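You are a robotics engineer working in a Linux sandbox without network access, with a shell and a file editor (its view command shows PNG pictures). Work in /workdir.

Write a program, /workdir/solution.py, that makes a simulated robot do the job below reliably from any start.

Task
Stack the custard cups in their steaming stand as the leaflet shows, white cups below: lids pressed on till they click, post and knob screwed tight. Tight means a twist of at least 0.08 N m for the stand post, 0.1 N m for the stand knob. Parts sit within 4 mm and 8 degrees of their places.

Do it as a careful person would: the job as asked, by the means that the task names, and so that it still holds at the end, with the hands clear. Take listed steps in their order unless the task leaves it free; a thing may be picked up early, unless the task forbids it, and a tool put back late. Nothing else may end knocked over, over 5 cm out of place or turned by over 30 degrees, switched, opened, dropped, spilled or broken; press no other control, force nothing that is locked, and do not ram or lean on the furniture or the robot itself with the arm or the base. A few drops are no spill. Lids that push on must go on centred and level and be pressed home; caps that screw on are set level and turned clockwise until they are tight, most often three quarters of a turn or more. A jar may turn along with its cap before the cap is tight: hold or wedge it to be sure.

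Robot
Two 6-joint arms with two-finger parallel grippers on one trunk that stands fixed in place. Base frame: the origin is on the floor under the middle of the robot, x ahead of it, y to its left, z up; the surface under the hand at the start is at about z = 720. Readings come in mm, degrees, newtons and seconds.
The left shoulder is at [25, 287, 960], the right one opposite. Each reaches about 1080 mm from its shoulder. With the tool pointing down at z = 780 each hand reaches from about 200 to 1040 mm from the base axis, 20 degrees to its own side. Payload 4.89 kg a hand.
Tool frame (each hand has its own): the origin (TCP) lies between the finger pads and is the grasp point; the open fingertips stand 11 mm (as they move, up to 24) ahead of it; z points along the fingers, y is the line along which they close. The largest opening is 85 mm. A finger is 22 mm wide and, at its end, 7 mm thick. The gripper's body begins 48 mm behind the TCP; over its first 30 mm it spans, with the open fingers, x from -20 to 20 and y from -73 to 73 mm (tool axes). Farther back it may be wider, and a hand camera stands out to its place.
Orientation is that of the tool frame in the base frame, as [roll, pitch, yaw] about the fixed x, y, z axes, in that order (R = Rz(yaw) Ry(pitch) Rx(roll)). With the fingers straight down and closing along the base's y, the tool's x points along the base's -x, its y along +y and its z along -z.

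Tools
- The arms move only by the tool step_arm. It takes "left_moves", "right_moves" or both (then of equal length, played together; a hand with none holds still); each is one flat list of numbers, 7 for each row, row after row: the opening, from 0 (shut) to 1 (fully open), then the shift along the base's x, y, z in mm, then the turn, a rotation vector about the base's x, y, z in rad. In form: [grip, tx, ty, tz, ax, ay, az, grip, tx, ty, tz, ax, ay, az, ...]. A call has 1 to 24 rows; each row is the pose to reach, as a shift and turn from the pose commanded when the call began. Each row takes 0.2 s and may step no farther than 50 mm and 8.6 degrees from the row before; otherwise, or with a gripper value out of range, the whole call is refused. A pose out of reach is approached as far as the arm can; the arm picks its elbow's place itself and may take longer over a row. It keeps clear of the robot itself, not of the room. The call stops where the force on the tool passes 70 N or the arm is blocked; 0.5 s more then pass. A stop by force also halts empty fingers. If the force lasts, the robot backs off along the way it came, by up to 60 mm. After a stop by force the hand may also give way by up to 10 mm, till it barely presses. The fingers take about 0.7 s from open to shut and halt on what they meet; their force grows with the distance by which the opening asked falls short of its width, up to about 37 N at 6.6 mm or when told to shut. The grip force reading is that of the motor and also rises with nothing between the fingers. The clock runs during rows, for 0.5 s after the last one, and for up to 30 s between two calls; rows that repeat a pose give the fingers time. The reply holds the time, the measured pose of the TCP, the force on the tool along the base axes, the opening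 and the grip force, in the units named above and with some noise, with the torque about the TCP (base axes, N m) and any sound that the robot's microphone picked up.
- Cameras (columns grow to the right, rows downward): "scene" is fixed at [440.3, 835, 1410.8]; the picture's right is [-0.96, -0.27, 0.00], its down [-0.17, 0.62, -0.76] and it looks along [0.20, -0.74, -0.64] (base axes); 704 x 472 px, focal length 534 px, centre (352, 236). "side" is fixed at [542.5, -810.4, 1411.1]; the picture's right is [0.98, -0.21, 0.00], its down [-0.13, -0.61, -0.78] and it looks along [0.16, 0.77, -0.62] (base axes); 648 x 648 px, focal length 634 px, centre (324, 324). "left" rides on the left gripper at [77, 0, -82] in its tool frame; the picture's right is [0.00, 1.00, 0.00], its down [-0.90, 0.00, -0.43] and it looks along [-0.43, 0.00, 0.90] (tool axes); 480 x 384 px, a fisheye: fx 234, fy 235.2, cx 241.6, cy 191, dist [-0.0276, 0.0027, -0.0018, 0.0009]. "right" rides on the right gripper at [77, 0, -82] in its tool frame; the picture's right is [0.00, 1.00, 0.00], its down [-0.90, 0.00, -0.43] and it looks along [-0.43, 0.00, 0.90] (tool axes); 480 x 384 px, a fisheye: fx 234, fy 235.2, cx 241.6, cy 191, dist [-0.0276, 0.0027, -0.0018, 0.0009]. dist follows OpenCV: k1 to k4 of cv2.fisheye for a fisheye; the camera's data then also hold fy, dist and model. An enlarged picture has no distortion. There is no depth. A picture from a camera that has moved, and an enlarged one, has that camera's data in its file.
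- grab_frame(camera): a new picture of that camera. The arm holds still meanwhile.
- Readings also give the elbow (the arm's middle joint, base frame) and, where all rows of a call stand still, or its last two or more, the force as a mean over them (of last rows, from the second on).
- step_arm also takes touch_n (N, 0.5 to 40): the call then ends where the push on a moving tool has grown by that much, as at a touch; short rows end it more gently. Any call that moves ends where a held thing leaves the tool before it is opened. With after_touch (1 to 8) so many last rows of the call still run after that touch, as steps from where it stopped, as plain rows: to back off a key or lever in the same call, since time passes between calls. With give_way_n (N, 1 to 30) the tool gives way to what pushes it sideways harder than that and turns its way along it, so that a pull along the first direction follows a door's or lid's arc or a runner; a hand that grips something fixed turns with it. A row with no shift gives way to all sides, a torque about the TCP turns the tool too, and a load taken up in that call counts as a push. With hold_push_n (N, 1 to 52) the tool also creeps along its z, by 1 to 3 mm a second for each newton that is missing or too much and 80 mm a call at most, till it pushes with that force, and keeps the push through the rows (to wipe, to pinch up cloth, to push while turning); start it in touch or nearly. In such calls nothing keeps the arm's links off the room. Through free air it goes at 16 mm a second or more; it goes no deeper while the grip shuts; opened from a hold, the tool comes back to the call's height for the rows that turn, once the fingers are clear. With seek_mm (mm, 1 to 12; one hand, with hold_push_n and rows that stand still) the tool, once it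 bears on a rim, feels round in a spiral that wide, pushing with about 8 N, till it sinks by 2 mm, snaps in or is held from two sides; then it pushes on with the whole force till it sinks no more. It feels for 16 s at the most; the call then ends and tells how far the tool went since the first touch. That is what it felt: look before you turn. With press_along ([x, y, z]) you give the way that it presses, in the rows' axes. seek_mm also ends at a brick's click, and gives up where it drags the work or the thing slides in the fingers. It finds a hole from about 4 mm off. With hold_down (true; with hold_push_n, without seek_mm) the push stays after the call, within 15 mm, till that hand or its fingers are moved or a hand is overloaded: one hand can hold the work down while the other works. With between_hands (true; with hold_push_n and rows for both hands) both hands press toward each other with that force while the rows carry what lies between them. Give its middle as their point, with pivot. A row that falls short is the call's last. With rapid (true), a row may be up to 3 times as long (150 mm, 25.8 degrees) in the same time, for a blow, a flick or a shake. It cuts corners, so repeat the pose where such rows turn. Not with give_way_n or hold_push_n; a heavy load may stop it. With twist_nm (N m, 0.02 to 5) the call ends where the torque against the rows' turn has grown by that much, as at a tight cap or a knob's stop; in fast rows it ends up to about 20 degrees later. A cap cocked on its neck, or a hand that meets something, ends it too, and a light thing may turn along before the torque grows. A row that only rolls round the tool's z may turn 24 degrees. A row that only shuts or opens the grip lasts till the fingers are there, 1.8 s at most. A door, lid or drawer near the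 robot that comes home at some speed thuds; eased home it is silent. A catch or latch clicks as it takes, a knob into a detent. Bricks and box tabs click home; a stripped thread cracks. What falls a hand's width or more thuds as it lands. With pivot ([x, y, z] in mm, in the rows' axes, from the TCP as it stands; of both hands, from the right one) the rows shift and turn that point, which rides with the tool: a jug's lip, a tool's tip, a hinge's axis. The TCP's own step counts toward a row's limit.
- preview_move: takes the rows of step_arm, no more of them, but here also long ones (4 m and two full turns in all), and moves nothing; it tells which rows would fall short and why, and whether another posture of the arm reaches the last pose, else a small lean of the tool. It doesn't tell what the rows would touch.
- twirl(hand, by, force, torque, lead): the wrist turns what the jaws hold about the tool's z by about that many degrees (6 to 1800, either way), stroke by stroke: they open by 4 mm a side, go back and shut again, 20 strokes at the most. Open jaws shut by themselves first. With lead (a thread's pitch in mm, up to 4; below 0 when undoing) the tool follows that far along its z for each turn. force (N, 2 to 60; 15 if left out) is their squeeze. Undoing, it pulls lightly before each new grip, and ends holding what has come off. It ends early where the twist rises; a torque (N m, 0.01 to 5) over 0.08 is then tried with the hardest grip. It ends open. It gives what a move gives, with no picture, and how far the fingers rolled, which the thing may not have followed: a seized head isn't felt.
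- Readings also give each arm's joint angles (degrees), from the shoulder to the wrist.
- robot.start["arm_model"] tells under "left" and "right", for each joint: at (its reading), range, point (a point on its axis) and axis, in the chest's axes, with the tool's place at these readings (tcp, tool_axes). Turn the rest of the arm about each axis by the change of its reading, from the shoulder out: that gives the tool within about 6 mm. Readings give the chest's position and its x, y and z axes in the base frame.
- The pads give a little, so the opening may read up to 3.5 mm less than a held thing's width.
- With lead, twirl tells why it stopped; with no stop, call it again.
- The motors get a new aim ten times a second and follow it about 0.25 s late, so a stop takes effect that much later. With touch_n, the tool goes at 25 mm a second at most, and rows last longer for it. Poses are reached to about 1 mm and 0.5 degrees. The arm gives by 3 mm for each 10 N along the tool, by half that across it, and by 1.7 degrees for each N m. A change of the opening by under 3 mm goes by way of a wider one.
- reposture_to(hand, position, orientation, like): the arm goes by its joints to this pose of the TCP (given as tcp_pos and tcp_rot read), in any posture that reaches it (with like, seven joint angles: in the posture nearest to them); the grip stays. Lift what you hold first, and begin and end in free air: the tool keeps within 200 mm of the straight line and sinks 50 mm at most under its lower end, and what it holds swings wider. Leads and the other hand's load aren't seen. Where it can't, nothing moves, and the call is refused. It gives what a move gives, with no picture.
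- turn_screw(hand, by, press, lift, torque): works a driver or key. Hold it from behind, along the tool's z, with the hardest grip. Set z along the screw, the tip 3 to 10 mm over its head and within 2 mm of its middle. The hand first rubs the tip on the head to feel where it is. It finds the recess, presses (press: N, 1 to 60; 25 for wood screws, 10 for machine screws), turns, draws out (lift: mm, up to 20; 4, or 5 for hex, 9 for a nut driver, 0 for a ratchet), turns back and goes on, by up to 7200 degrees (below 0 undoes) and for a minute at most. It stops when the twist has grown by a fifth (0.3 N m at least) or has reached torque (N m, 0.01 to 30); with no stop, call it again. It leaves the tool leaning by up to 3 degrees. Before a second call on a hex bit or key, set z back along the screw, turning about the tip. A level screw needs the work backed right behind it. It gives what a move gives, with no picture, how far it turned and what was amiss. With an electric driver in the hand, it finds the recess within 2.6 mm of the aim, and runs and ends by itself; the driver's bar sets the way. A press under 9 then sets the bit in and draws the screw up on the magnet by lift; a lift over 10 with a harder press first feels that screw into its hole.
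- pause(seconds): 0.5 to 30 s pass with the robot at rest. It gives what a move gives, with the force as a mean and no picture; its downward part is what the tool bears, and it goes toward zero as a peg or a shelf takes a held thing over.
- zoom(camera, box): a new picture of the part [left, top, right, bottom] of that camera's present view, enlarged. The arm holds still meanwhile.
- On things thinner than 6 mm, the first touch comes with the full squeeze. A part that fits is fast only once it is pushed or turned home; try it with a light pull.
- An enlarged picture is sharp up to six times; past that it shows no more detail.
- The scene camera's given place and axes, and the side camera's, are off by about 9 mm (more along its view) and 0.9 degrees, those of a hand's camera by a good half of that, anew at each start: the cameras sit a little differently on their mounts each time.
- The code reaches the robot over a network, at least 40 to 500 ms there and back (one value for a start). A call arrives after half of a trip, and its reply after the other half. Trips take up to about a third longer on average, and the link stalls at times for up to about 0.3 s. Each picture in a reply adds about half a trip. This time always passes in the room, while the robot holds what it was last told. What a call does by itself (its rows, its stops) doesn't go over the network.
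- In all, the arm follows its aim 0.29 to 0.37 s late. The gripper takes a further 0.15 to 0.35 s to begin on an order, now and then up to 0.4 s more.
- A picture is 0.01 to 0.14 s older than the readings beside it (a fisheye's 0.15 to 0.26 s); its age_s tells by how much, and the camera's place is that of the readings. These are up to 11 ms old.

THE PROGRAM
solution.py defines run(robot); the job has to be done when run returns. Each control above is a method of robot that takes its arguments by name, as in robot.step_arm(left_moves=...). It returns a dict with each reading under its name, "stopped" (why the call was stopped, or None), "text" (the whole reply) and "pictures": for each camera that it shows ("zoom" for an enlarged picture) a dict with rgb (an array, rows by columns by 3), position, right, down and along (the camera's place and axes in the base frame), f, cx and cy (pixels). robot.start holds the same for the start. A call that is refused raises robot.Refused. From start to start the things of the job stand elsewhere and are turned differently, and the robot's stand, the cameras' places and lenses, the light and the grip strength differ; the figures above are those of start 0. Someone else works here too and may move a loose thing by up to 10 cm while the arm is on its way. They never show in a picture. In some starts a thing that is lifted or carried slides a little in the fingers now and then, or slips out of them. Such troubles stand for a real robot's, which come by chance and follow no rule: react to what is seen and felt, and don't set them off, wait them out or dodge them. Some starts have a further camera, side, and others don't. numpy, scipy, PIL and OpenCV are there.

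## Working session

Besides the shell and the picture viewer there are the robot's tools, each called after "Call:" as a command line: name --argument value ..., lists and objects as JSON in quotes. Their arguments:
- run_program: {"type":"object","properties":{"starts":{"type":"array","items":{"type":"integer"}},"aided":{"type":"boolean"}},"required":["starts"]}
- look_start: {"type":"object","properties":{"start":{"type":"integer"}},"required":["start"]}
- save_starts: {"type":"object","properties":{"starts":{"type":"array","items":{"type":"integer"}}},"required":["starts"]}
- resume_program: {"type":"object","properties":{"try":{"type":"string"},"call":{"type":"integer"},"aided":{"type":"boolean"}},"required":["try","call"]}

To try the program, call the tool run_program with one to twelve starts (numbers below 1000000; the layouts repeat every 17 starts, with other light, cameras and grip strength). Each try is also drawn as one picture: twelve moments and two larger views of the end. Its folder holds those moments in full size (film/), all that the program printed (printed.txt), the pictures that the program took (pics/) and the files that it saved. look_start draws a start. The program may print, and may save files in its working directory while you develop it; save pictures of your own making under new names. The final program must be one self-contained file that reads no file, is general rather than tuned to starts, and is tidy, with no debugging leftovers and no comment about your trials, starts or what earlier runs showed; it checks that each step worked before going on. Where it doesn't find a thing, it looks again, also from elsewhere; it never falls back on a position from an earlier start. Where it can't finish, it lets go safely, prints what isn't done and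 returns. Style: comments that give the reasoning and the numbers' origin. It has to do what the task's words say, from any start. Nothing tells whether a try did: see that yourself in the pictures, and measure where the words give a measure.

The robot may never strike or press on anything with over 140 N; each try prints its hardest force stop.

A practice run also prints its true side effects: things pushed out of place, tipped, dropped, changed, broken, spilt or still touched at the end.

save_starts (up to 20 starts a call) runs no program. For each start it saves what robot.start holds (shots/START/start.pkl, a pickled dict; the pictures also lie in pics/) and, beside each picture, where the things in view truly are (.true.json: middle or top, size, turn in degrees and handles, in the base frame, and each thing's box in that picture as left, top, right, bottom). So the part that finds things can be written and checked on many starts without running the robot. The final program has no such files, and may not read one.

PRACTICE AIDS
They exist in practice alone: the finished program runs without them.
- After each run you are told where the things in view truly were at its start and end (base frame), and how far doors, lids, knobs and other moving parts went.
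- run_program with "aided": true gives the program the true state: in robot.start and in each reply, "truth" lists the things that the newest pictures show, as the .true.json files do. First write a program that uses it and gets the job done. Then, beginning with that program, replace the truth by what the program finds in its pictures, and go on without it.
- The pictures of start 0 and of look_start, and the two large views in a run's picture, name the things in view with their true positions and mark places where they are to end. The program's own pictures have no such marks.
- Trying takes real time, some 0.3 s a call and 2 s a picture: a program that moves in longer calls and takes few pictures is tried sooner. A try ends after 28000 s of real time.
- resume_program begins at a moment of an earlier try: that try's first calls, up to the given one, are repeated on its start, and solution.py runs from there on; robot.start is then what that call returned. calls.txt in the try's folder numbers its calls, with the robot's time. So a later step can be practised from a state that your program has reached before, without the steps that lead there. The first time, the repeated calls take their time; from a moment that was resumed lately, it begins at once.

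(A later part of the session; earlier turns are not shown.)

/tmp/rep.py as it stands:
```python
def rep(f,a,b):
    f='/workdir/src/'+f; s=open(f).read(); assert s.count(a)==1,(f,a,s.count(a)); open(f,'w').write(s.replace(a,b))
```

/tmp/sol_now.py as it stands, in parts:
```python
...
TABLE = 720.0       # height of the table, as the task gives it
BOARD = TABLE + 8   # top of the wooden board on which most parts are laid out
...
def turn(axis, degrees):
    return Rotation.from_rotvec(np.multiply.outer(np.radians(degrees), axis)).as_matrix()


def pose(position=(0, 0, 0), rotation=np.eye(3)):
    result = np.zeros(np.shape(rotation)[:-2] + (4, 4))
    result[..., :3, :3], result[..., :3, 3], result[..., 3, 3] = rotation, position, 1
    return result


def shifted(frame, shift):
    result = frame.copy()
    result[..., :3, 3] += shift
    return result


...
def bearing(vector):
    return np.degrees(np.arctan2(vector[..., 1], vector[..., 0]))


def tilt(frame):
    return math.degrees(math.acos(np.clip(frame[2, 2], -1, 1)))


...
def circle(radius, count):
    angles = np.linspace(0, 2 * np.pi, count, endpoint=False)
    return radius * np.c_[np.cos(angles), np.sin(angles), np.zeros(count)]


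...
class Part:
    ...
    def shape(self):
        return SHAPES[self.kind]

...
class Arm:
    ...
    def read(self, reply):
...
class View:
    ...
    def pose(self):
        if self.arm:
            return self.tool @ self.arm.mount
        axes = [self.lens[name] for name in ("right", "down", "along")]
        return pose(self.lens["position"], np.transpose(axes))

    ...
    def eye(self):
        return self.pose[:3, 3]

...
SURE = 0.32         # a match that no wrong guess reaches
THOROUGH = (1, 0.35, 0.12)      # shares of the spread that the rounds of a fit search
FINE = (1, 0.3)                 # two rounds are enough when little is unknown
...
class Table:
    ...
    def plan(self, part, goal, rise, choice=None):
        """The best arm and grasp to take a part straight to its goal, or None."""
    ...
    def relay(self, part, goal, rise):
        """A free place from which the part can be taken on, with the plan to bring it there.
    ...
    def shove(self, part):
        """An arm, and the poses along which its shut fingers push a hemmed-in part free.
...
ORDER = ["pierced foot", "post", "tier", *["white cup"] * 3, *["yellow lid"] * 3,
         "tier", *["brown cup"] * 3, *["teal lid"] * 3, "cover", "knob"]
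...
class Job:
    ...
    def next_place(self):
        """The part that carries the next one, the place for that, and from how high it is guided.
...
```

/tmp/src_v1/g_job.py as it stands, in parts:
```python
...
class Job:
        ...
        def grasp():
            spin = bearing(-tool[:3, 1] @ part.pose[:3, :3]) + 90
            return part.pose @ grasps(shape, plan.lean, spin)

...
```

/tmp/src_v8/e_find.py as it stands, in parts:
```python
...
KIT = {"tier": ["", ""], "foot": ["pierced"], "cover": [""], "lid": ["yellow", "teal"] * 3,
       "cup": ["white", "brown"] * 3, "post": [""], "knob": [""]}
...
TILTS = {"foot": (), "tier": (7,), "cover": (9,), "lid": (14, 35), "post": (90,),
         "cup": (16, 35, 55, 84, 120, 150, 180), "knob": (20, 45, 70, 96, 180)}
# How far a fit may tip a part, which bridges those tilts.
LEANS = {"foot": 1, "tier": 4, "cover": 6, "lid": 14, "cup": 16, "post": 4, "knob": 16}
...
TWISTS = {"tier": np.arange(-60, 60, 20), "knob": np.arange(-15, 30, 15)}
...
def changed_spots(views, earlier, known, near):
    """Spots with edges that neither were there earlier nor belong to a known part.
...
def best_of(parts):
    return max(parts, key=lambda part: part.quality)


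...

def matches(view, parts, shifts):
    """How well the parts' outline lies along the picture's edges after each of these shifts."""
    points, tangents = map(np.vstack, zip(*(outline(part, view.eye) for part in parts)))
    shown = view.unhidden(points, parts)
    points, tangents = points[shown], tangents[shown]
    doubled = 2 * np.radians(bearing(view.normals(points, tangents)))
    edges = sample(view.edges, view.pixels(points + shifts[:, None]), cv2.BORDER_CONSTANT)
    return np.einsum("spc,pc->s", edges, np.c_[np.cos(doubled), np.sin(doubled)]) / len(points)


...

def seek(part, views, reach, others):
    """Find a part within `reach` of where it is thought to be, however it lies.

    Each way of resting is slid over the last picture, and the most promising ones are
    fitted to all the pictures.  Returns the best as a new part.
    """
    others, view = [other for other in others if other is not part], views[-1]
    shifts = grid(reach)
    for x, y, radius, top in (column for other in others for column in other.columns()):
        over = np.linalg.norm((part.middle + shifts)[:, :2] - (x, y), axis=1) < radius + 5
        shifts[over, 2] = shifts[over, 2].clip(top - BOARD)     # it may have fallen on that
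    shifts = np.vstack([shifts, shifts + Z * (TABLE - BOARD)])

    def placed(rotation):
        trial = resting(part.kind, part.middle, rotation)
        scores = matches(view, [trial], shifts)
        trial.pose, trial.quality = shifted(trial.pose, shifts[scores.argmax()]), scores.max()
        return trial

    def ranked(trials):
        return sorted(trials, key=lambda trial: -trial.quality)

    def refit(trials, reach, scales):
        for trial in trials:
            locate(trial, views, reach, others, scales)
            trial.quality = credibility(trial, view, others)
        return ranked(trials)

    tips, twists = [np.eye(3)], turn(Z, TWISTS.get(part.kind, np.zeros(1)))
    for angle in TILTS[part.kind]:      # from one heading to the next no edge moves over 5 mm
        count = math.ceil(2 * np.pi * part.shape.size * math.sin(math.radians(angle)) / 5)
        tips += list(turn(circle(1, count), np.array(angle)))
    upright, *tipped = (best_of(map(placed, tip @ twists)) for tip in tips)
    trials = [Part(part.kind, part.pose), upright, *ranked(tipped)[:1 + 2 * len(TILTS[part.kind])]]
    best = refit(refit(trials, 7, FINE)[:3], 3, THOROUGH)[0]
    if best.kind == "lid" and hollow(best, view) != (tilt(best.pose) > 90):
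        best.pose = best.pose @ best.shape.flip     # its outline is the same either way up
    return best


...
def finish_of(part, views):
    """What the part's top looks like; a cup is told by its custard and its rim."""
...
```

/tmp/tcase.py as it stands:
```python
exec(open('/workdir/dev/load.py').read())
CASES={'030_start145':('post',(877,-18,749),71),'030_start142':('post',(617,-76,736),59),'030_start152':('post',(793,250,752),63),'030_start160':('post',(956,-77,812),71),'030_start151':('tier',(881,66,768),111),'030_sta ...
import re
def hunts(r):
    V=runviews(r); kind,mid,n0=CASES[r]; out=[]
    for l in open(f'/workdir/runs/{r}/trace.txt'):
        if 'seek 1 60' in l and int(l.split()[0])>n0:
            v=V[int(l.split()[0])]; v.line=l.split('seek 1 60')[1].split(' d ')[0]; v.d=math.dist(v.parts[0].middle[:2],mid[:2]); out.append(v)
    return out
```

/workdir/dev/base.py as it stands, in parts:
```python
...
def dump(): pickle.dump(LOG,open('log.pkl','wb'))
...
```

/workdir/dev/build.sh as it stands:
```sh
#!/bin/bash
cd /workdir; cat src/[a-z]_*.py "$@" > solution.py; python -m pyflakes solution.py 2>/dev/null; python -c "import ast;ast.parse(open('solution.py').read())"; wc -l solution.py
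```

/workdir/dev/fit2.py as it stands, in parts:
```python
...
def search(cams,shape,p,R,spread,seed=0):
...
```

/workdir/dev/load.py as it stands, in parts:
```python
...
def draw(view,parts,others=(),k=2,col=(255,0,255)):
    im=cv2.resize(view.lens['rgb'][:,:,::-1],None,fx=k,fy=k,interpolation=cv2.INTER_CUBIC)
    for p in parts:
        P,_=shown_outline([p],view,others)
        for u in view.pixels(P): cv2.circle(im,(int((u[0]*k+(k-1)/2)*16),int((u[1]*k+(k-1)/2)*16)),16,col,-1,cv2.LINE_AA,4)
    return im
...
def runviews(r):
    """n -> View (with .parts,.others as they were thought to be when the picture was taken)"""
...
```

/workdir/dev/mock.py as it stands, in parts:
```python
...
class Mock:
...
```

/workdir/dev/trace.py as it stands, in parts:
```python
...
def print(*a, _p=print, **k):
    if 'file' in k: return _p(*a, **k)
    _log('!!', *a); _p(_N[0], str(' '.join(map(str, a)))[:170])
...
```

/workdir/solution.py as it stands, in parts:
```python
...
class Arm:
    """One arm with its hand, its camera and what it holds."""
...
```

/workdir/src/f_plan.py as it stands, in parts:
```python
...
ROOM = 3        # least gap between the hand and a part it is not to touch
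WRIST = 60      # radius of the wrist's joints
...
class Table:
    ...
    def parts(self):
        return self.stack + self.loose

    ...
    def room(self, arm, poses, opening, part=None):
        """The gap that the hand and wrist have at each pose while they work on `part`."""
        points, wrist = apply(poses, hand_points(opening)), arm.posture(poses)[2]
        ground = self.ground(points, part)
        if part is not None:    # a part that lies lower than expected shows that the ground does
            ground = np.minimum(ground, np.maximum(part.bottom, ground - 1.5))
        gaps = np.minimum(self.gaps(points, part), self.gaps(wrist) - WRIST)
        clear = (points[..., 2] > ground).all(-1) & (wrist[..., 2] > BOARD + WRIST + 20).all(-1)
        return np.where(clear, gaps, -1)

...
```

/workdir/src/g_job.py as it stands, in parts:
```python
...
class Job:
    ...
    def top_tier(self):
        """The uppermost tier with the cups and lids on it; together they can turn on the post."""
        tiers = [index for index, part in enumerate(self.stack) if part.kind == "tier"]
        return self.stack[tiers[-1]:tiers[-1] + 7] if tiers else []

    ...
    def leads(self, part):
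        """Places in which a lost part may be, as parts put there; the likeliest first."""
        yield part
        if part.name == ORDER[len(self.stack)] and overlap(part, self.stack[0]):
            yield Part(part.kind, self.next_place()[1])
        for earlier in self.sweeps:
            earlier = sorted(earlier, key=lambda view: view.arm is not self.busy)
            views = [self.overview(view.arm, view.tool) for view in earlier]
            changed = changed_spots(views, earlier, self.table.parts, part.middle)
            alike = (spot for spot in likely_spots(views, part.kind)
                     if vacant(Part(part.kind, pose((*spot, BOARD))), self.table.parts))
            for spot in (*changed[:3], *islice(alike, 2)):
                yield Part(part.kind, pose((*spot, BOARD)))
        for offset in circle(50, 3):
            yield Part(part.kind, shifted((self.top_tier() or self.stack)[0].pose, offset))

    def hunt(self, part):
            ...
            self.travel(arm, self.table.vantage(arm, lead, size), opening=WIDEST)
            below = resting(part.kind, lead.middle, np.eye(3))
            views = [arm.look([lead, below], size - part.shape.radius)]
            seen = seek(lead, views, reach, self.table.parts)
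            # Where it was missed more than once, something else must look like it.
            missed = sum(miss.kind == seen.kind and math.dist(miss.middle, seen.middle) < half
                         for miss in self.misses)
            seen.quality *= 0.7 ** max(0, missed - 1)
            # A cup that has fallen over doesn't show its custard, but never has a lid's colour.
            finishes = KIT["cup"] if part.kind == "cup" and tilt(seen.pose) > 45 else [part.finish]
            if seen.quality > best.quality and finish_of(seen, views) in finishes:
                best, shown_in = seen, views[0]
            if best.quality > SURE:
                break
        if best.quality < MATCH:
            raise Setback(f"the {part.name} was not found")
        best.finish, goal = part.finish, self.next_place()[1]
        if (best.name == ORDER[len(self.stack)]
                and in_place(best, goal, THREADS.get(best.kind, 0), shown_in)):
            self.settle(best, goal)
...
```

View /tmp/a.png

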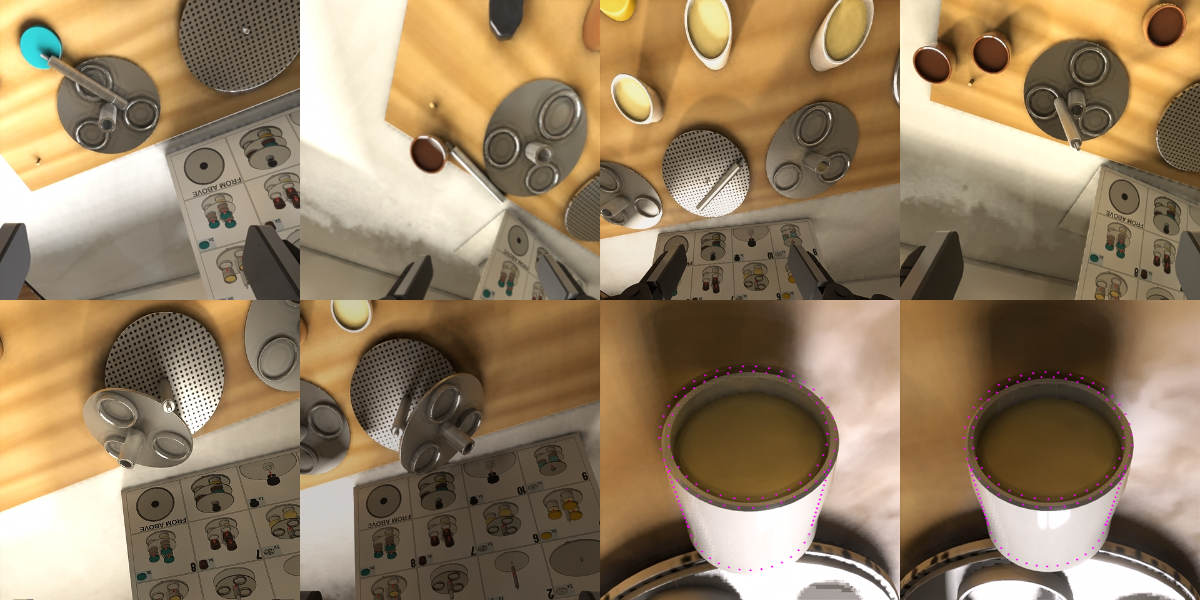

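```bash
cd /workdir && cp -r src /tmp/src_v9 && python - <<'E'
exec(open('/tmp/rep.py').read())
rep('g_job.py','''            # A cup that has fallen over doesn't show its custard, but never has a lid's colour.
            finishes = KIT["cup"] if part.kind == "cup" and tilt(seen.pose) > 45 else [part.finish]
            if seen.quality > best.quality and finish_of(seen, views) in finishes:
''','''            if finish_of(seen, views) != part.finish:   # a fallen cup may hide or shade its custard
                seen.quality *= 0.85 * (tilt(seen.pose) > 30)
            if seen.quality > best.quality:
''')
rep('g_job.py','changed_spots(views, earlier, self.table.parts, part.middle)','changed_spots(views, earlier, self.stack, part.middle)')
rep('g_job.py','''        for offset in circle(50, 3):
            yield Part(part.kind, shifted((self.top_tier() or self.stack)[0].pose, offset))
''','''        # From afar it hardly shows among the edges of a tier or of the pierced foot.
        tiers = [other for other in self.table.loose if other.kind == "tier"]
        for plate, offset in product([(self.top_tier() or self.stack)[0], *tiers], circle(50, 3)):
            yield Part(part.kind, shifted(plate.pose, offset))
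''')
rep('e_find.py','''# How far a fit may tip''','''# The big parts can also lean on the stand or on each other, which takes long to search for.
PROPPED = {"tier": (17, 26, 35, 44), "cover": (22, 35), "post": (16, 30, 76, 104)}
# How far a fit may tip''')
rep('e_find.py','''    shifts = np.vstack([shifts, shifts + Z * (TABLE - BOARD)])
''','''    shifts = np.vstack([shifts, shifts[shifts[:, 2] > 0] * (1, 1, 0)])   # or lean over it
    shifts = np.vstack([shifts, shifts + Z * (TABLE - BOARD)])
''')
rep('e_find.py','''    tips, twists = [np.eye(3)], turn(Z, TWISTS.get(part.kind, np.zeros(1)))
    for angle in TILTS[part.kind]:      # from one heading to the next no edge moves over 5 mm
        count = math.ceil(2 * np.pi * part.shape.size * math.sin(math.radians(angle)) / 5)
        tips += list(turn(circle(1, count), np.array(angle)))
    upright, *tipped = (best_of(map(placed, tip @ twists)) for tip in tips)
    trials = [Part(part.kind, part.pose), upright, *ranked(tipped)[:1 + 2 * len(TILTS[part.kind])]]
    best = refit(refit(trials, 7, FINE)[:3], 3, THOROUGH)[0]
''','''    def search(guess, angles, step):
        """The best fit from these tilts; between headings no edge moves more than `step`."""
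        tips, twists = [np.eye(3)], turn(Z, TWISTS.get(part.kind, np.zeros(1)))
        for angle in angles:
            count = math.ceil(2 * np.pi * part.shape.size * math.sin(math.radians(angle)) / step)
            tips += list(turn(circle(1, count), np.array(angle)))
        upright, *tipped = (best_of(map(placed, tip @ twists)) for tip in tips)
        trials = [Part(part.kind, guess.pose), upright, *ranked(tipped)[:1 + 2 * len(angles)]]
        return refit(refit(trials, 7, FINE)[:3], 3, THOROUGH)[0]

    best = search(part, TILTS[part.kind], 5)
    if best.quality < SURE and part.kind in PROPPED:
        best = best_of([best, search(best, PROPPED[part.kind], 10)])
''')
rep('f_plan.py','''        ground = self.ground(points, part)
        if part is not None:    # a part that lies lower than expected shows that the ground does
            ground = np.minimum(ground, np.maximum(part.bottom, ground - 1.5))
        gaps = np.minimum(self.gaps(points, part), self.gaps(wrist) - WRIST)
''','''        ground, lift = self.ground(points, part), 0
        if part is not None:    # a part that lies lower than expected shows that the ground does
            ground = np.minimum(ground, np.maximum(part.bottom, ground - 1.5))
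            # The fingertips have to come right down to whatever the thin post has fallen on.
            lift = 2 * ROOM * (part.kind == "post" and tilt(part.pose) > 45)
        gaps = np.minimum(self.gaps(points + Z * lift, part), self.gaps(wrist) - WRIST)
''')
E
cat > /tmp/t2.py <<'E'
exec(open('/tmp/tcase.py').read())
from multiprocessing import Pool
def one(c):
    r,n,centre,reach=c; v=runviews(r)[n]; kind,mid,_=CASES[r]; lead=v.parts[0]
    if centre: lead=Part(kind,pose((mid[0]+25,mid[1]-25,BOARD)))
    t=time.time(); p=seek(lead,[v],reach,v.others)
    return f'{r} {n} {reach} err {p.middle-mid} tilt {tilt(p.pose):.0f} to {bearing(p.pose[:3,2]):.0f} q {p.quality:.2f} t {time.time()-t:.0f}',cv2.resize(draw(v,[p],v.others,k=1),(300,300)),p.pose
C=[('030_start151',118,0,60),('030_start156',186,0,60),('030_start145',77,1,60),('030_start160',75,0,60),('030_start152',69,0,60),('030_start152',92,0,60),('030_start142',76,0,60)]
with Pool(2) as p: R=p.map(one,C,1)
for r in R: print(r[0])
pickle.dump([(c,r[2]) for c,r in zip(C,R)],open('/tmp/found.pkl','wb'))
ims=[r[1] for r in R]+[R[0][1]*0]; cv2.imwrite('/tmp/a.png',np.vstack([np.hstack(ims[:4]),np.hstack(ims[4:])]))
E
timeout 300 python /tmp/t2.py; awk '$1>=81 && $1<=101' runs/030_start152/trace.txt | grep -E "> close_in|seek" | cut -c1-120
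```

```text
030_start151 118 60 err [-0.05  1.07 33.67] tilt 39 to -50 q 0.34 t 87
030_start156 186 60 err [11.16 -3.46 37.92] tilt 49 to 50 q 0.29 t 85
030_start145 77 60 err [ 1.21 -1.72 -7.54] tilt 92 to -146 q 0.32 t 3
030_start160 75 60 err [  3.23  -0.88 -20.37] tilt 17 to 73 q 0.36 t 9
030_start152 69 60 err [-30.42  -6.31  -8.65] tilt 91 to 108 q 0.36 t 3
030_start152 92 60 err [ -0.46 -44.25   7.99] tilt 75 to 128 q 0.31 t 7
030_start142 76 60 err [ 0.46 -0.19 -6.4 ] tilt 93 to -102 q 0.29 t 6
  81  253.6       seek 1 60 post@[823.  149.3 752. ]t90.9y30.3q0.39 d [-5.3 14.3  1.8]
  86  283.3 > close_in plan(left,post@[811.3 192.7 752. ]t90.9y30.3q0.39,-50,310,18.5)
  88  289.1       seek 1 20 post@[732.6 290.2 753.7]t91.2y45.0q0.16 d [  6.4 -16.    1.3]
  92  296.8       seek 1 60 post@[831.3 153.3 751.3]t91.2y36.3q0.30 d [ 14.1 -43.2  -1.1]
  94  301.3       seek 1 60 post@[829.5 153.9 751.5]t90.3y33.4q0.36 d [ 12.1  23.8 -64.5]
  99  333.9 > close_in plan(left,post@[808.8 231.1 751.5]t90.3y33.4q0.36,-65,300,10.4)
 101  339.5       seek 1 20 post@[755.3 270.9 743.9]t2.4y-0.0q0.10 d [-12.2 -17.9  64.2]
```

```bash
cd /workdir && python - <<'E'
exec(open('/tmp/rep.py').read())
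rep('e_find.py','''    shifts = np.vstack([shifts, shifts[shifts[:, 2] > 0] * (1, 1, 0)])   # or lean over it
''','''    if part.kind in ("tier", "cover"):      # their edge may be on the ground even then
        shifts = np.vstack([shifts, shifts[shifts[:, 2] > 0] * (1, 1, 0)])
''')
rep('e_find.py','''def matches(view, parts, shifts):''','''def matches(view, parts, shifts, every=1):''')
rep('e_find.py','''    points, tangents = points[shown], tangents[shown]
    doubled''','''    points, tangents = points[shown][::every], tangents[shown][::every]
    doubled''')
rep('e_find.py','def placed(rotation):','def placed(rotation, every):')
rep('e_find.py','matches(view, [trial], shifts)','matches(view, [trial], shifts, every)')
rep('e_find.py','''    def search(guess, angles, step):
        """The best fit from these tilts; between headings no edge moves more than `step`."""
''','''    def search(guess, angles, every):
        """The best fit from these tilts, using every so many of the headings and edge points."""
''')
rep('e_find.py','''        for angle in angles:
            count = math.ceil(2 * np.pi * part.shape.size * math.sin(math.radians(angle)) / step)
            tips += list(turn(circle(1, count), np.array(angle)))
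        upright, *tipped = (best_of(map(placed, tip @ twists)) for tip in tips)
''','''        for angle in angles:        # from one heading to the next no edge moves over 5 mm
            count = math.ceil(2 * np.pi * part.shape.size * math.sin(math.radians(angle)) / 5)
            tips += list(turn(circle(1, count)[::every], np.array(angle)))
        upright, *tipped = (best_of(placed(way, every) for way in tip @ twists) for tip in tips)
''')
rep('e_find.py','TILTS[part.kind], 5)','TILTS[part.kind], 1)')
rep('e_find.py','PROPPED[part.kind], 10)])\n','''PROPPED[part.kind], 2)])
    if best.kind == "post":     # it is too thin for one picture to tell its distance well
        best.pose = surfaced(best, view, others)
''')
rep('e_find.py','''def seek(part''','''def surfaced(part, view, others):
    """The part's pose, drawn up the line of sight if it seems to lie inside another part."""
    columns = np.array([column for other in others for column in other.columns()])
    sight = view.eye - part.middle
    for shift in np.outer(range(0, 26, 2), sight / sight[2]):
        hull = part.hull[:, None] + shift
        within = np.linalg.norm(hull[..., :2] - columns[:, :2], axis=2) < columns[:, 2] - 3
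        if not (within & (hull[..., 2] < columns[:, 3] - 1.5)).any():
            return shifted(part.pose, shift)
    return part.pose


def seek(part''')
E
cat > /tmp/t3.py <<'E'
exec(open('/workdir/dev/mock.py').read().split('for N in (map')[0])
def d(p): return p and (p.arm.side,p.grasp.lean,int(p.spin),round(float(p.cost),1))
for (r,n,_,_),P in pickle.load(open('/tmp/found.pkl','rb')):
    N=int(r[-3:])%17; m=Mock(N); job=m.job=Job(m); T=job.table
    st=pickle.load(open([f for f in sorted(glob.glob(f'/workdir/runs/{r}/state_*.pkl')) if int(f[-8:-4])<n][-1],'rb')); v=runviews(r)[n]
    T.stack[:]=[Part(*p) for p in st['stack']]; T.loose=v.others[len(T.stack):]; T.level=st['level']; T.behind=st['behind']
    part=Part(ORDER[len(T.stack)],P); T.loose.append(part); _,goal,g=job.next_place(); pl=T.plan(part,goal,g+25); out=d(pl) or ('relay',d(T.relay(part,goal,g+25)[1]))
    if out==('relay',None):
        try: a,w=T.shove(part); out=('shove',a.side,(w[-1]-w[0])[:3,3])
        except Setback as e: out=e
    print(r,n,out)
E
timeout 300 python /tmp/t2.py; python /tmp/t3.py
```

```text
030_start151 118 60 err [ 0.1   0.95 33.23] tilt 39 to -50 q 0.34 t 50
030_start156 186 60 err [11.59 -3.66 36.72] tilt 49 to 50 q 0.29 t 51
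030_start145 77 60 err [-3.54  2.81  9.6 ] tilt 91 to -146 q 0.33 t 2
030_start160 75 60 err [-4.59 -3.6  -0.96] tilt 16 to 77 q 0.36 t 3
030_start152 69 60 err [-31.26  -6.52  -3.15] tilt 91 to 108 q 0.35 t 2
030_start152 92 60 err [ -1.58 -41.96  14.94] tilt 75 to 125 q 0.30 t 3
030_start142 76 60 err [-5.33 -4.83 15.6 ] tilt 93 to -102 q 0.29 t 3
030_start151 118 ('left', 40, 30, 6.0)
030_start156 186 ('left', 40, 90, 6.6)
030_start145 77 ('left', -40, 30, 10.8)
030_start160 75 ('left', 30, 340, 7.1)
030_start152 69 ('left', -80, 290, 16.4)
030_start152 92 ('left', -20, 320, 8.0)
030_start142 76 ('left', -80, 80, 12.1)
```

View /tmp/a.png

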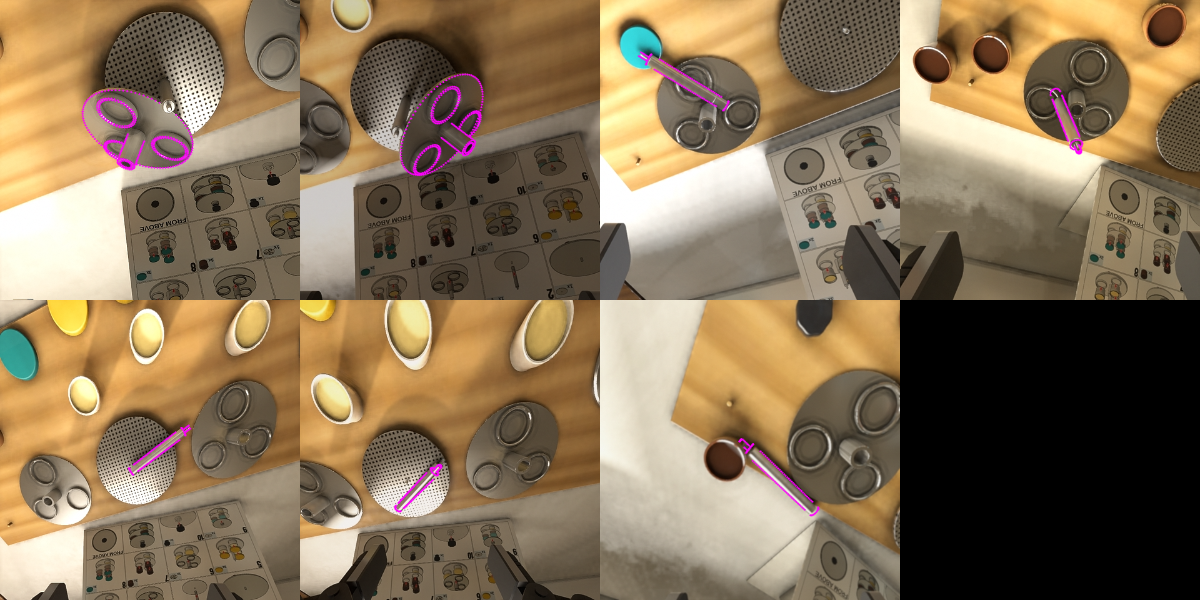

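```bash
cd /workdir && python - <<'E'
exec(open('/tmp/rep.py').read())
rep('e_find.py','''    """The part's pose, drawn up the line of sight if it seems to lie inside another part."""
    columns = np.array([column for other in others for column in other.columns()])
    sight = view.eye - part.middle
    for shift in np.outer(range(0, 26, 2), sight / sight[2]):
''','''    """The part's pose, drawn up the line of sight if it seems sunk in what it lies on."""
    sight, doubt = view.eye - part.middle, 24       # a tenth of its distance
    columns = np.array([column for other in others for column in other.columns()])
    columns = columns[columns[:, 3] < part.bottom + doubt]
    for shift in np.outer(range(0, doubt + 1, 2), sight / sight[2]):
''')
E
cat >> dev/probe_slip.py <<'E'
_T0 = time.time(); _pic0 = Arm.picture
def _pic(self, box):
    if time.time() - _T0 > 1500: raise RuntimeError('probe time cap')
    return _pic0(self, box)
Arm.picture = _pic
PATIENCE = 4
E
sed -i "s/^C=\[('030_start151',118,0,60),('030_start156',186,0,60),/C=[('030_start145',77,1,60),('030_start145',77,1,60),/" /tmp/t2.py; python /tmp/t2.py | tail -5; python /tmp/t3.py | tail -5; python dev/mock.py 0 | cut -c1-60; dev/build.sh && awk 'length>100' solution.py; cp solution.py /tmp/solution_v10.py; dev/build.sh dev/trace.py dev/probe_slip.py
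```

```text
030_start145 77 60 err [-3.54  2.81  9.6 ] tilt 91 to -146 q 0.33 t 2
030_start160 75 60 err [-4.59 -3.6  -0.96] tilt 16 to 77 q 0.36 t 4
030_start152 69 60 err [-31.26  -6.52  -3.15] tilt 91 to 108 q 0.35 t 2
030_start152 92 60 err [ -1.58 -41.96  14.94] tilt 75 to 125 q 0.30 t 4
030_start142 76 60 err [ 0.46 -0.19 -6.4 ] tilt 93 to -102 q 0.29 t 3
030_start145 77 ('left', -40, 30, 10.8)
030_start160 75 ('left', 30, 340, 7.1)
030_start152 69 ('left', -80, 290, 16.4)
030_start152 92 ('left', -20, 320, 8.0)
030_start142 76 no arm can bring the post to its place
0 stack 18 t 860 calls 391 high 87 cpu 16 po:r10/2 ti:l35/7 
1923 solution.py
2037 solution.py
```

Call:
run_program --starts '[145,151,152,156,160]'

```text
start 145: the program crashed; ended at 327 s after 109 calls; force stops 0; side effects: none; picture: runs/031_start145/film.png
truly, at the start (base frame, mm): stand foot middle [931.0, 199.0, 742.0], turned -89.0 degrees; cup tier middle [932.0, 407.0, 756.0], turned -89.0 degrees; vanilla custard cup middle [797.0, 469.0, 749.0], turned 15.0 degrees; vanilla custard cup middle [792.0, 269.0, 749.0], turned -89.0 degrees; vanilla custard cup middle [794.0, 339.0, 749.0], turned 170.0 degrees; cup tier middle [940.0, -9.0, 756.0], turned -89.0 degrees; chocolate custard cup middle [768.0, 83.0, 749.0], turned -66.0 degrees; chocolate custard cup middle [715.0, -210.0, 749.0], turned -36.0 degrees; chocolate custard cup middle [864.0, -310.0, 741.0], turned 75.0 degrees; drip cover middle [718.0, 612.0, 737.0], turned -78.0 degrees; stand post middle [979.0, -170.0, 799.0], turned -89.0 degrees; cup lid middle [703.0, 382.0, 734.0], turned 33.0 degrees; cup lid middle [686.0, 278.0, 734.0], turned 116.0 degrees; cup lid middle [710.0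, 175.0, 734.0], turned -89.0 degrees; cup lid middle [811.0, -56.0, 734.0], turned 95.0 degrees; cup lid middle [672.0, 35.0, 734.0], turned -117.0 degrees
truly, at the end (base frame, mm): stand foot middle [903.0, 215.0, 742.0], turned -89.0 degrees; cup tier middle [932.0, 407.0, 756.0], turned -89.0 degrees; vanilla custard cup middle [797.0, 469.0, 749.0], turned 15.0 degrees; vanilla custard cup middle [792.0, 269.0, 749.0], turned -89.0 degrees; vanilla custard cup middle [794.0, 339.0, 749.0], turned 170.0 degrees; cup tier middle [940.0, -9.0, 756.0], turned -89.0 degrees; chocolate custard cup middle [768.0, 83.0, 749.0], turned -66.0 degrees; chocolate custard cup middle [715.0, -210.0, 749.0], turned -36.0 degrees; chocolate custard cup middle [864.0, -310.0, 741.0], turned 75.0 degrees; drip cover middle [718.0, 612.0, 737.0], turned -78.0 degrees; stand post middle [901.0, 110.0, 736.0], turned -109.0 degrees; cup lid middle [703.0, 382.0, 734.0], turned 33.0 degrees; cup lid middle [686.0, 278.0, 734.0], turned 116.0 degrees; cup lid middle [710.0, 175.0, 734.0], turned -89.0 degrees; cup lid middle [811.0, -56.0, 734.0], turned 95.0 degrees; cup lid middle [672.0, 35.0, 734.0], turned -117.0 degrees
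71 Setback with 1 parts stacked: the post slipped out of the fingers
97 Setback with 1 parts stacked: no arm can bring the post to its place
101 Setback with 1 parts stacked: no arm can bring the post to its place
105 Setback with 1 parts stacked: no arm can bring the post to its place
105 Not done: stack the post
109 stacked 1 cpu 86
Traceback (most recent call last):
  File "solution.py", line 2031, in run
    if math.dist((576.3, 320.0, 1095.8), robot.start['pictures']['left']['position']) < 1.5: raise RuntimeError('end of probe build; not the real program')
                                                                                             ^^^^^^^^^^^^^^^^^^^^^^^^^^^^^^^^^^^^^^^^^^^^^^^^^^^^^^^^^^^^^^
RuntimeError: end of probe build; not the real program

start 151: the program ran to its end; ended at 506 s after 144 calls; force stops 0; side effects: none; picture: runs/031_start151/film.png
truly, at the start (base frame, mm): stand foot middle [828.0, 140.0, 742.0], turned -90.0 degrees; cup tier middle [833.0, 348.0, 756.0], turned -90.0 degrees; vanilla custard cup middle [700.0, 295.0, 749.0], turned 136.0 degrees; vanilla custard cup middle [690.0, 213.0, 749.0], turned -90.0 degrees; vanilla custard cup middle [678.0, 147.0, 749.0], turned -2.0 degrees; cup tier middle [833.0, -68.0, 756.0], turned -90.0 degrees; chocolate custard cup middle [689.0, -78.0, 749.0], turned 55.0 degrees; chocolate custard cup middle [668.0, -283.0, 749.0], turned 1.0 degrees; chocolate custard cup middle [823.0, -356.0, 741.0], turned 55.0 degrees; drip cover middle [660.0, 475.0, 737.0], turned -90.0 degrees; stand post middle [868.0, -230.0, 799.0], turned -90.0 degrees; cup lid middle [565.0, 319.0, 734.0], turned 35.0 degrees; cup lid middle [576.0, 217.0, 734.0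], turned 92.0 degrees; cup lid middle [563.0, 126.0, 733.0], turned -114.0 degrees; cup lid middle [565.0, -1.0, 734.0], turned 5.0 degrees; cup lid middle [588.0, -94.0, 734.0], turned -75.0 degrees
truly, at the end (base frame, mm): stand foot middle [828.0, 140.0, 742.0], turned -90.0 degrees; cup tier middle [833.0, 348.0, 756.0], turned -90.0 degrees; vanilla custard cup middle [700.0, 295.0, 749.0], turned 136.0 degrees; vanilla custard cup middle [690.0, 213.0, 749.0], turned -90.0 degrees; vanilla custard cup middle [678.0, 147.0, 749.0], turned -2.0 degrees; cup tier middle [829.0, 141.0, 772.0], turned -89.0 degrees; chocolate custard cup middle [689.0, -78.0, 749.0], turned 55.0 degrees; chocolate custard cup middle [668.0, -283.0, 749.0], turned 1.0 degrees; chocolate custard cup middle [823.0, -356.0, 741.0], turned 55.0 degrees; drip cover middle [660.0, 475.0, 737.0], turned -90.0 degrees; stand post middle [828.0, 140.0, 816.0], turned -61.0 degrees; cup lid middle [565.0, 319.0, 734.0], turned 35.0 degrees; cup lid middle [576.0, 217.0, 734.0], turned 92.0 degrees; cup lid middle [563.0, 126.0, 733.0], turned -114.0 degrees; cup lid middle [564.0, -1.0, 734.0], turned 5.0 degrees; cup lid middle [588.0, -94.0, 734.0], turned -75.0 degrees
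62 Setback with 1 parts stacked: the post slipped out of the fingers
101 Setback with 2 parts stacked: the tier is not where it was seen
115 Setback with 2 parts stacked: the tier slipped out of the fingers
144 stacked 3 cpu 145

start 152: the program ran to its end; ended at 419 s after 133 calls; force stops 0; side effects: none; picture: runs/031_start152/film.png
truly, at the start (base frame, mm): stand foot middle [778.0, 190.0, 742.0], turned -90.0 degrees; cup tier middle [783.0, 398.0, 756.0], turned -90.0 degrees; vanilla custard cup middle [640.0, 411.0, 749.0], turned 13.0 degrees; vanilla custard cup middle [605.0, 260.0, 749.0], turned 8.0 degrees; vanilla custard cup middle [641.0, 137.0, 749.0], turned -166.0 degrees; cup tier middle [783.0, -18.0, 756.0], turned -90.0 degrees; chocolate custard cup middle [635.0, -81.0, 749.0], turned -143.0 degrees; chocolate custard cup middle [591.0, -217.0, 749.0], turned -44.0 degrees; chocolate custard cup middle [696.0, -263.0, 745.0], turned -106.0 degrees; drip cover middle [670.0, 591.0, 737.0], turned -176.0 degrees; stand post middle [818.0, -180.0, 799.0], turned -90.0 degrees; cup lid middle [522.0, 417.0, 734.0], turned 13.0 degrees; cup lid middle [525.0, 249.0, 734.0], turned -78.0 degrees; cup lid middle [532.0, 157.0, 734.0], turned 151.0 degrees; cup lid middle [556.0, 49.0, 734.0], turned -90.0 degrees; cup lid middle [516.0, -59.0, 734.0], turned -180.0 degrees
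truly, at the end (base frame, mm): stand foot middle [778.0, 190.0, 742.0], turned -90.0 degrees; cup tier middle [783.0, 398.0, 756.0], turned -90.0 degrees; vanilla custard cup middle [640.0, 411.0, 749.0], turned 13.0 degrees; vanilla custard cup middle [605.0, 260.0, 749.0], turned 8.0 degrees; vanilla custard cup middle [641.0, 137.0, 749.0], turned -166.0 degrees; cup tier middle [779.0, 190.0, 772.0], turned -89.0 degrees; chocolate custard cup middle [635.0, -81.0, 749.0], turned -143.0 degrees; chocolate custard cup middle [591.0, -217.0, 749.0], turned -44.0 degrees; chocolate custard cup middle [696.0, -264.0, 745.0], turned -106.0 degrees; drip cover middle [670.0, 591.0, 737.0], turned -176.0 degrees; stand post middle [778.0, 190.0, 816.0], turned -76.0 degrees; cup lid middle [522.0, 417.0, 734.0], turned 13.0 degrees; cup lid middle [525.0, 249.0, 734.0], turned -78.0 degrees; cup lid middle [532.0, 157.0, 734.0], turned 151.0 degrees; cup lid middle [556.0, 49.0, 734.0], turned -90.0 degrees; cup lid middle [516.0, -59.0, 734.0], turned -180.0 degrees
63 Setback with 1 parts stacked: the post slipped out of the fingers
107 Setback with 2 parts stacked: the tier slipped out of the fingers
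133 stacked 3 cpu 68

start 156: the program ran to its end; ended at 831 s after 229 calls; force stops 0; side effects: none; picture: runs/031_start156/film.png
truly, at the start (base frame, mm): stand foot middle [875.0, 108.0, 742.0], turned -88.0 degrees; cup tier middle [875.0, 316.0, 756.0], turned -88.0 degrees; vanilla custard cup middle [734.0, 230.0, 749.0], turned 167.0 degrees; vanilla custard cup middle [846.0, 450.0, 749.0], turned 87.0 degrees; vanilla custard cup middle [738.0, 85.0, 749.0], turned -88.0 degrees; cup tier middle [873.0, -84.0, 756.0], turned -177.0 degrees; chocolate custard cup middle [734.0, -16.0, 749.0], turned -169.0 degrees; chocolate custard cup middle [821.0, -249.0, 749.0], turned -98.0 degrees; chocolate custard cup middle [852.0, -408.0, 741.0], turned -149.0 degrees; drip cover middle [698.0, 438.0, 737.0], turned -88.0 degrees; stand post middle [925.0, -261.0, 799.0], turned -88.0 degrees; cup lid middle [649.0, 267.0, 734.0], turned -88.0 degrees; cup lid middle [651.0, 175.0, 734.0], turned -88.0 degrees; cup lid middle [611.0, 77.0, 733.0], turned 43.0 degrees; cup lid middle [656.0, -20.0, 734.0], turned 81.0 degrees; cup lid middle [643.0, -145.0, 734.0], turned 24.0 degrees
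truly, at the end (base frame, mm): stand foot middle [875.0, 108.0, 742.0], turned -89.0 degrees; cup tier middle [928.0, 172.0, 809.0], turned -78.0 degrees; vanilla custard cup middle [734.0, 230.0, 749.0], turned 167.0 degrees; vanilla custard cup middle [846.0, 450.0, 749.0], turned 87.0 degrees; vanilla custard cup middle [738.0, 85.0, 749.0], turned -88.0 degrees; cup tier middle [873.0, -84.0, 756.0], turned -177.0 degrees; chocolate custard cup middle [734.0, -16.0, 749.0], turned -169.0 degrees; chocolate custard cup middle [821.0, -249.0, 749.0], turned -98.0 degrees; chocolate custard cup middle [852.0, -408.0, 741.0], turned -149.0 degrees; drip cover middle [698.0, 438.0, 737.0], turned -88.0 degrees; stand post middle [875.0, 108.0, 816.0], turned -68.0 degrees; cup lid middle [649.0, 267.0, 734.0], turned -88.0 degrees; cup lid middle [651.0, 175.0, 734.0], turned -88.0 degrees; cup lid middle [611.0, 77.0, 733.0], turned 43.0 degrees; cup lid middle [656.0, -20.0, 734.0], turned 81.0 degrees; cup lid middle [643.0, -145.0, 734.0], turned 24.0 degrees
61 Setback with 1 parts stacked: the post slipped out of the fingers
125 Setback with 1 parts stacked: the post is not where it was seen
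207 Setback with 2 parts stacked: the tier slipped out of the fingers
229 FAILED [229, 831.1] RuntimeError('probe time cap')
229 stacked 2 cpu 318

start 160: the program ran to its end; ended at 555 s after 167 calls; force stops 0; side effects: none; picture: runs/031_start160/film.png
truly, at the start (base frame, mm): stand foot middle [940.0, 143.0, 742.0], turned -90.0 degrees; cup tier middle [945.0, 351.0, 756.0], turned -90.0 degrees; vanilla custard cup middle [797.0, 342.0, 749.0], turned -120.0 degrees; vanilla custard cup middle [802.0, 216.0, 749.0], turned -90.0 degrees; vanilla custard cup middle [802.0, 124.0, 749.0], turned -90.0 degrees; cup tier middle [945.0, -65.0, 756.0], turned -90.0 degrees; chocolate custard cup middle [802.0, 2.0, 749.0], turned -90.0 degrees; chocolate custard cup middle [918.0, -203.0, 749.0], turned -173.0 degrees; chocolate custard cup middle [961.0, -276.0, 749.0], turned 93.0 degrees; drip cover middle [740.0, 512.0, 737.0], turned -108.0 degrees; stand post middle [980.0, -227.0, 799.0], turned -90.0 degrees; cup lid middle [684.0, 322.0, 734.0], turned 141.0 degrees; cup lid middle [718.0, 216.0, 734.0], turned -90.0 degrees; cup lid middle [713.0, 114.0, 734.0], turned 90.0 degrees; cup lid middle [718.0, 2.0, 734.0], turned -90.0 degrees; cup lid middle [757.0, -89.0, 734.0], turned -159.0 degrees
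truly, at the end (base frame, mm): stand foot middle [915.0, 167.0, 742.0], turned -89.0 degrees; cup tier middle [915.0, 167.0, 772.0], turned -89.0 degrees; vanilla custard cup middle [797.0, 342.0, 749.0], turned -120.0 degrees; vanilla custard cup middle [802.0, 216.0, 749.0], turned -90.0 degrees; vanilla custard cup middle [802.0, 124.0, 749.0], turned -90.0 degrees; cup tier middle [945.0, -65.0, 756.0], turned -90.0 degrees; chocolate custard cup middle [802.0, 2.0, 749.0], turned -90.0 degrees; chocolate custard cup middle [918.0, -203.0, 749.0], turned -173.0 degrees; chocolate custard cup middle [961.0, -276.0, 749.0], turned 93.0 degrees; drip cover middle [740.0, 512.0, 737.0], turned -108.0 degrees; stand post middle [915.0, 167.0, 816.0], turned 15.0 degrees; cup lid middle [684.0, 322.0, 734.0], turned 141.0 degrees; cup lid middle [718.0, 216.0, 734.0], turned -90.0 degrees; cup lid middle [713.0, 114.0, 734.0], turned 90.0 degrees; cup lid middle [718.0, 2.0, 734.0], turned -90.0 degrees; cup lid middle [757.0, -89.0, 734.0], turned -159.0 degrees
71 Setback with 1 parts stacked: the post slipped out of the fingers
140 Setback with 2 parts stacked: the tier slipped out of the fingers
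167 stacked 3 cpu 76
```

```bash
cd /workdir && cp /tmp/solution_v8.py solution.py
```

```text
(no output)
```

```bash
cd /workdir && cat dev/build.sh && dev/build.sh && cmp solution.py /tmp/solution_v10.py && echo same && wc -l solution.py && python -c "import solution" && grep -n -i -E "probe|open\(|truth|savez|imwrite|pickle" solution.py | head
```

```text
#!/bin/bash
cd /workdir; cat src/[a-z]_*.py "$@" > solution.py; python -m pyflakes solution.py 2>/dev/null; python -c "import ast;ast.parse(open('solution.py').read())"; wc -l solution.py
1923 solution.py
same
1923 solution.py
```

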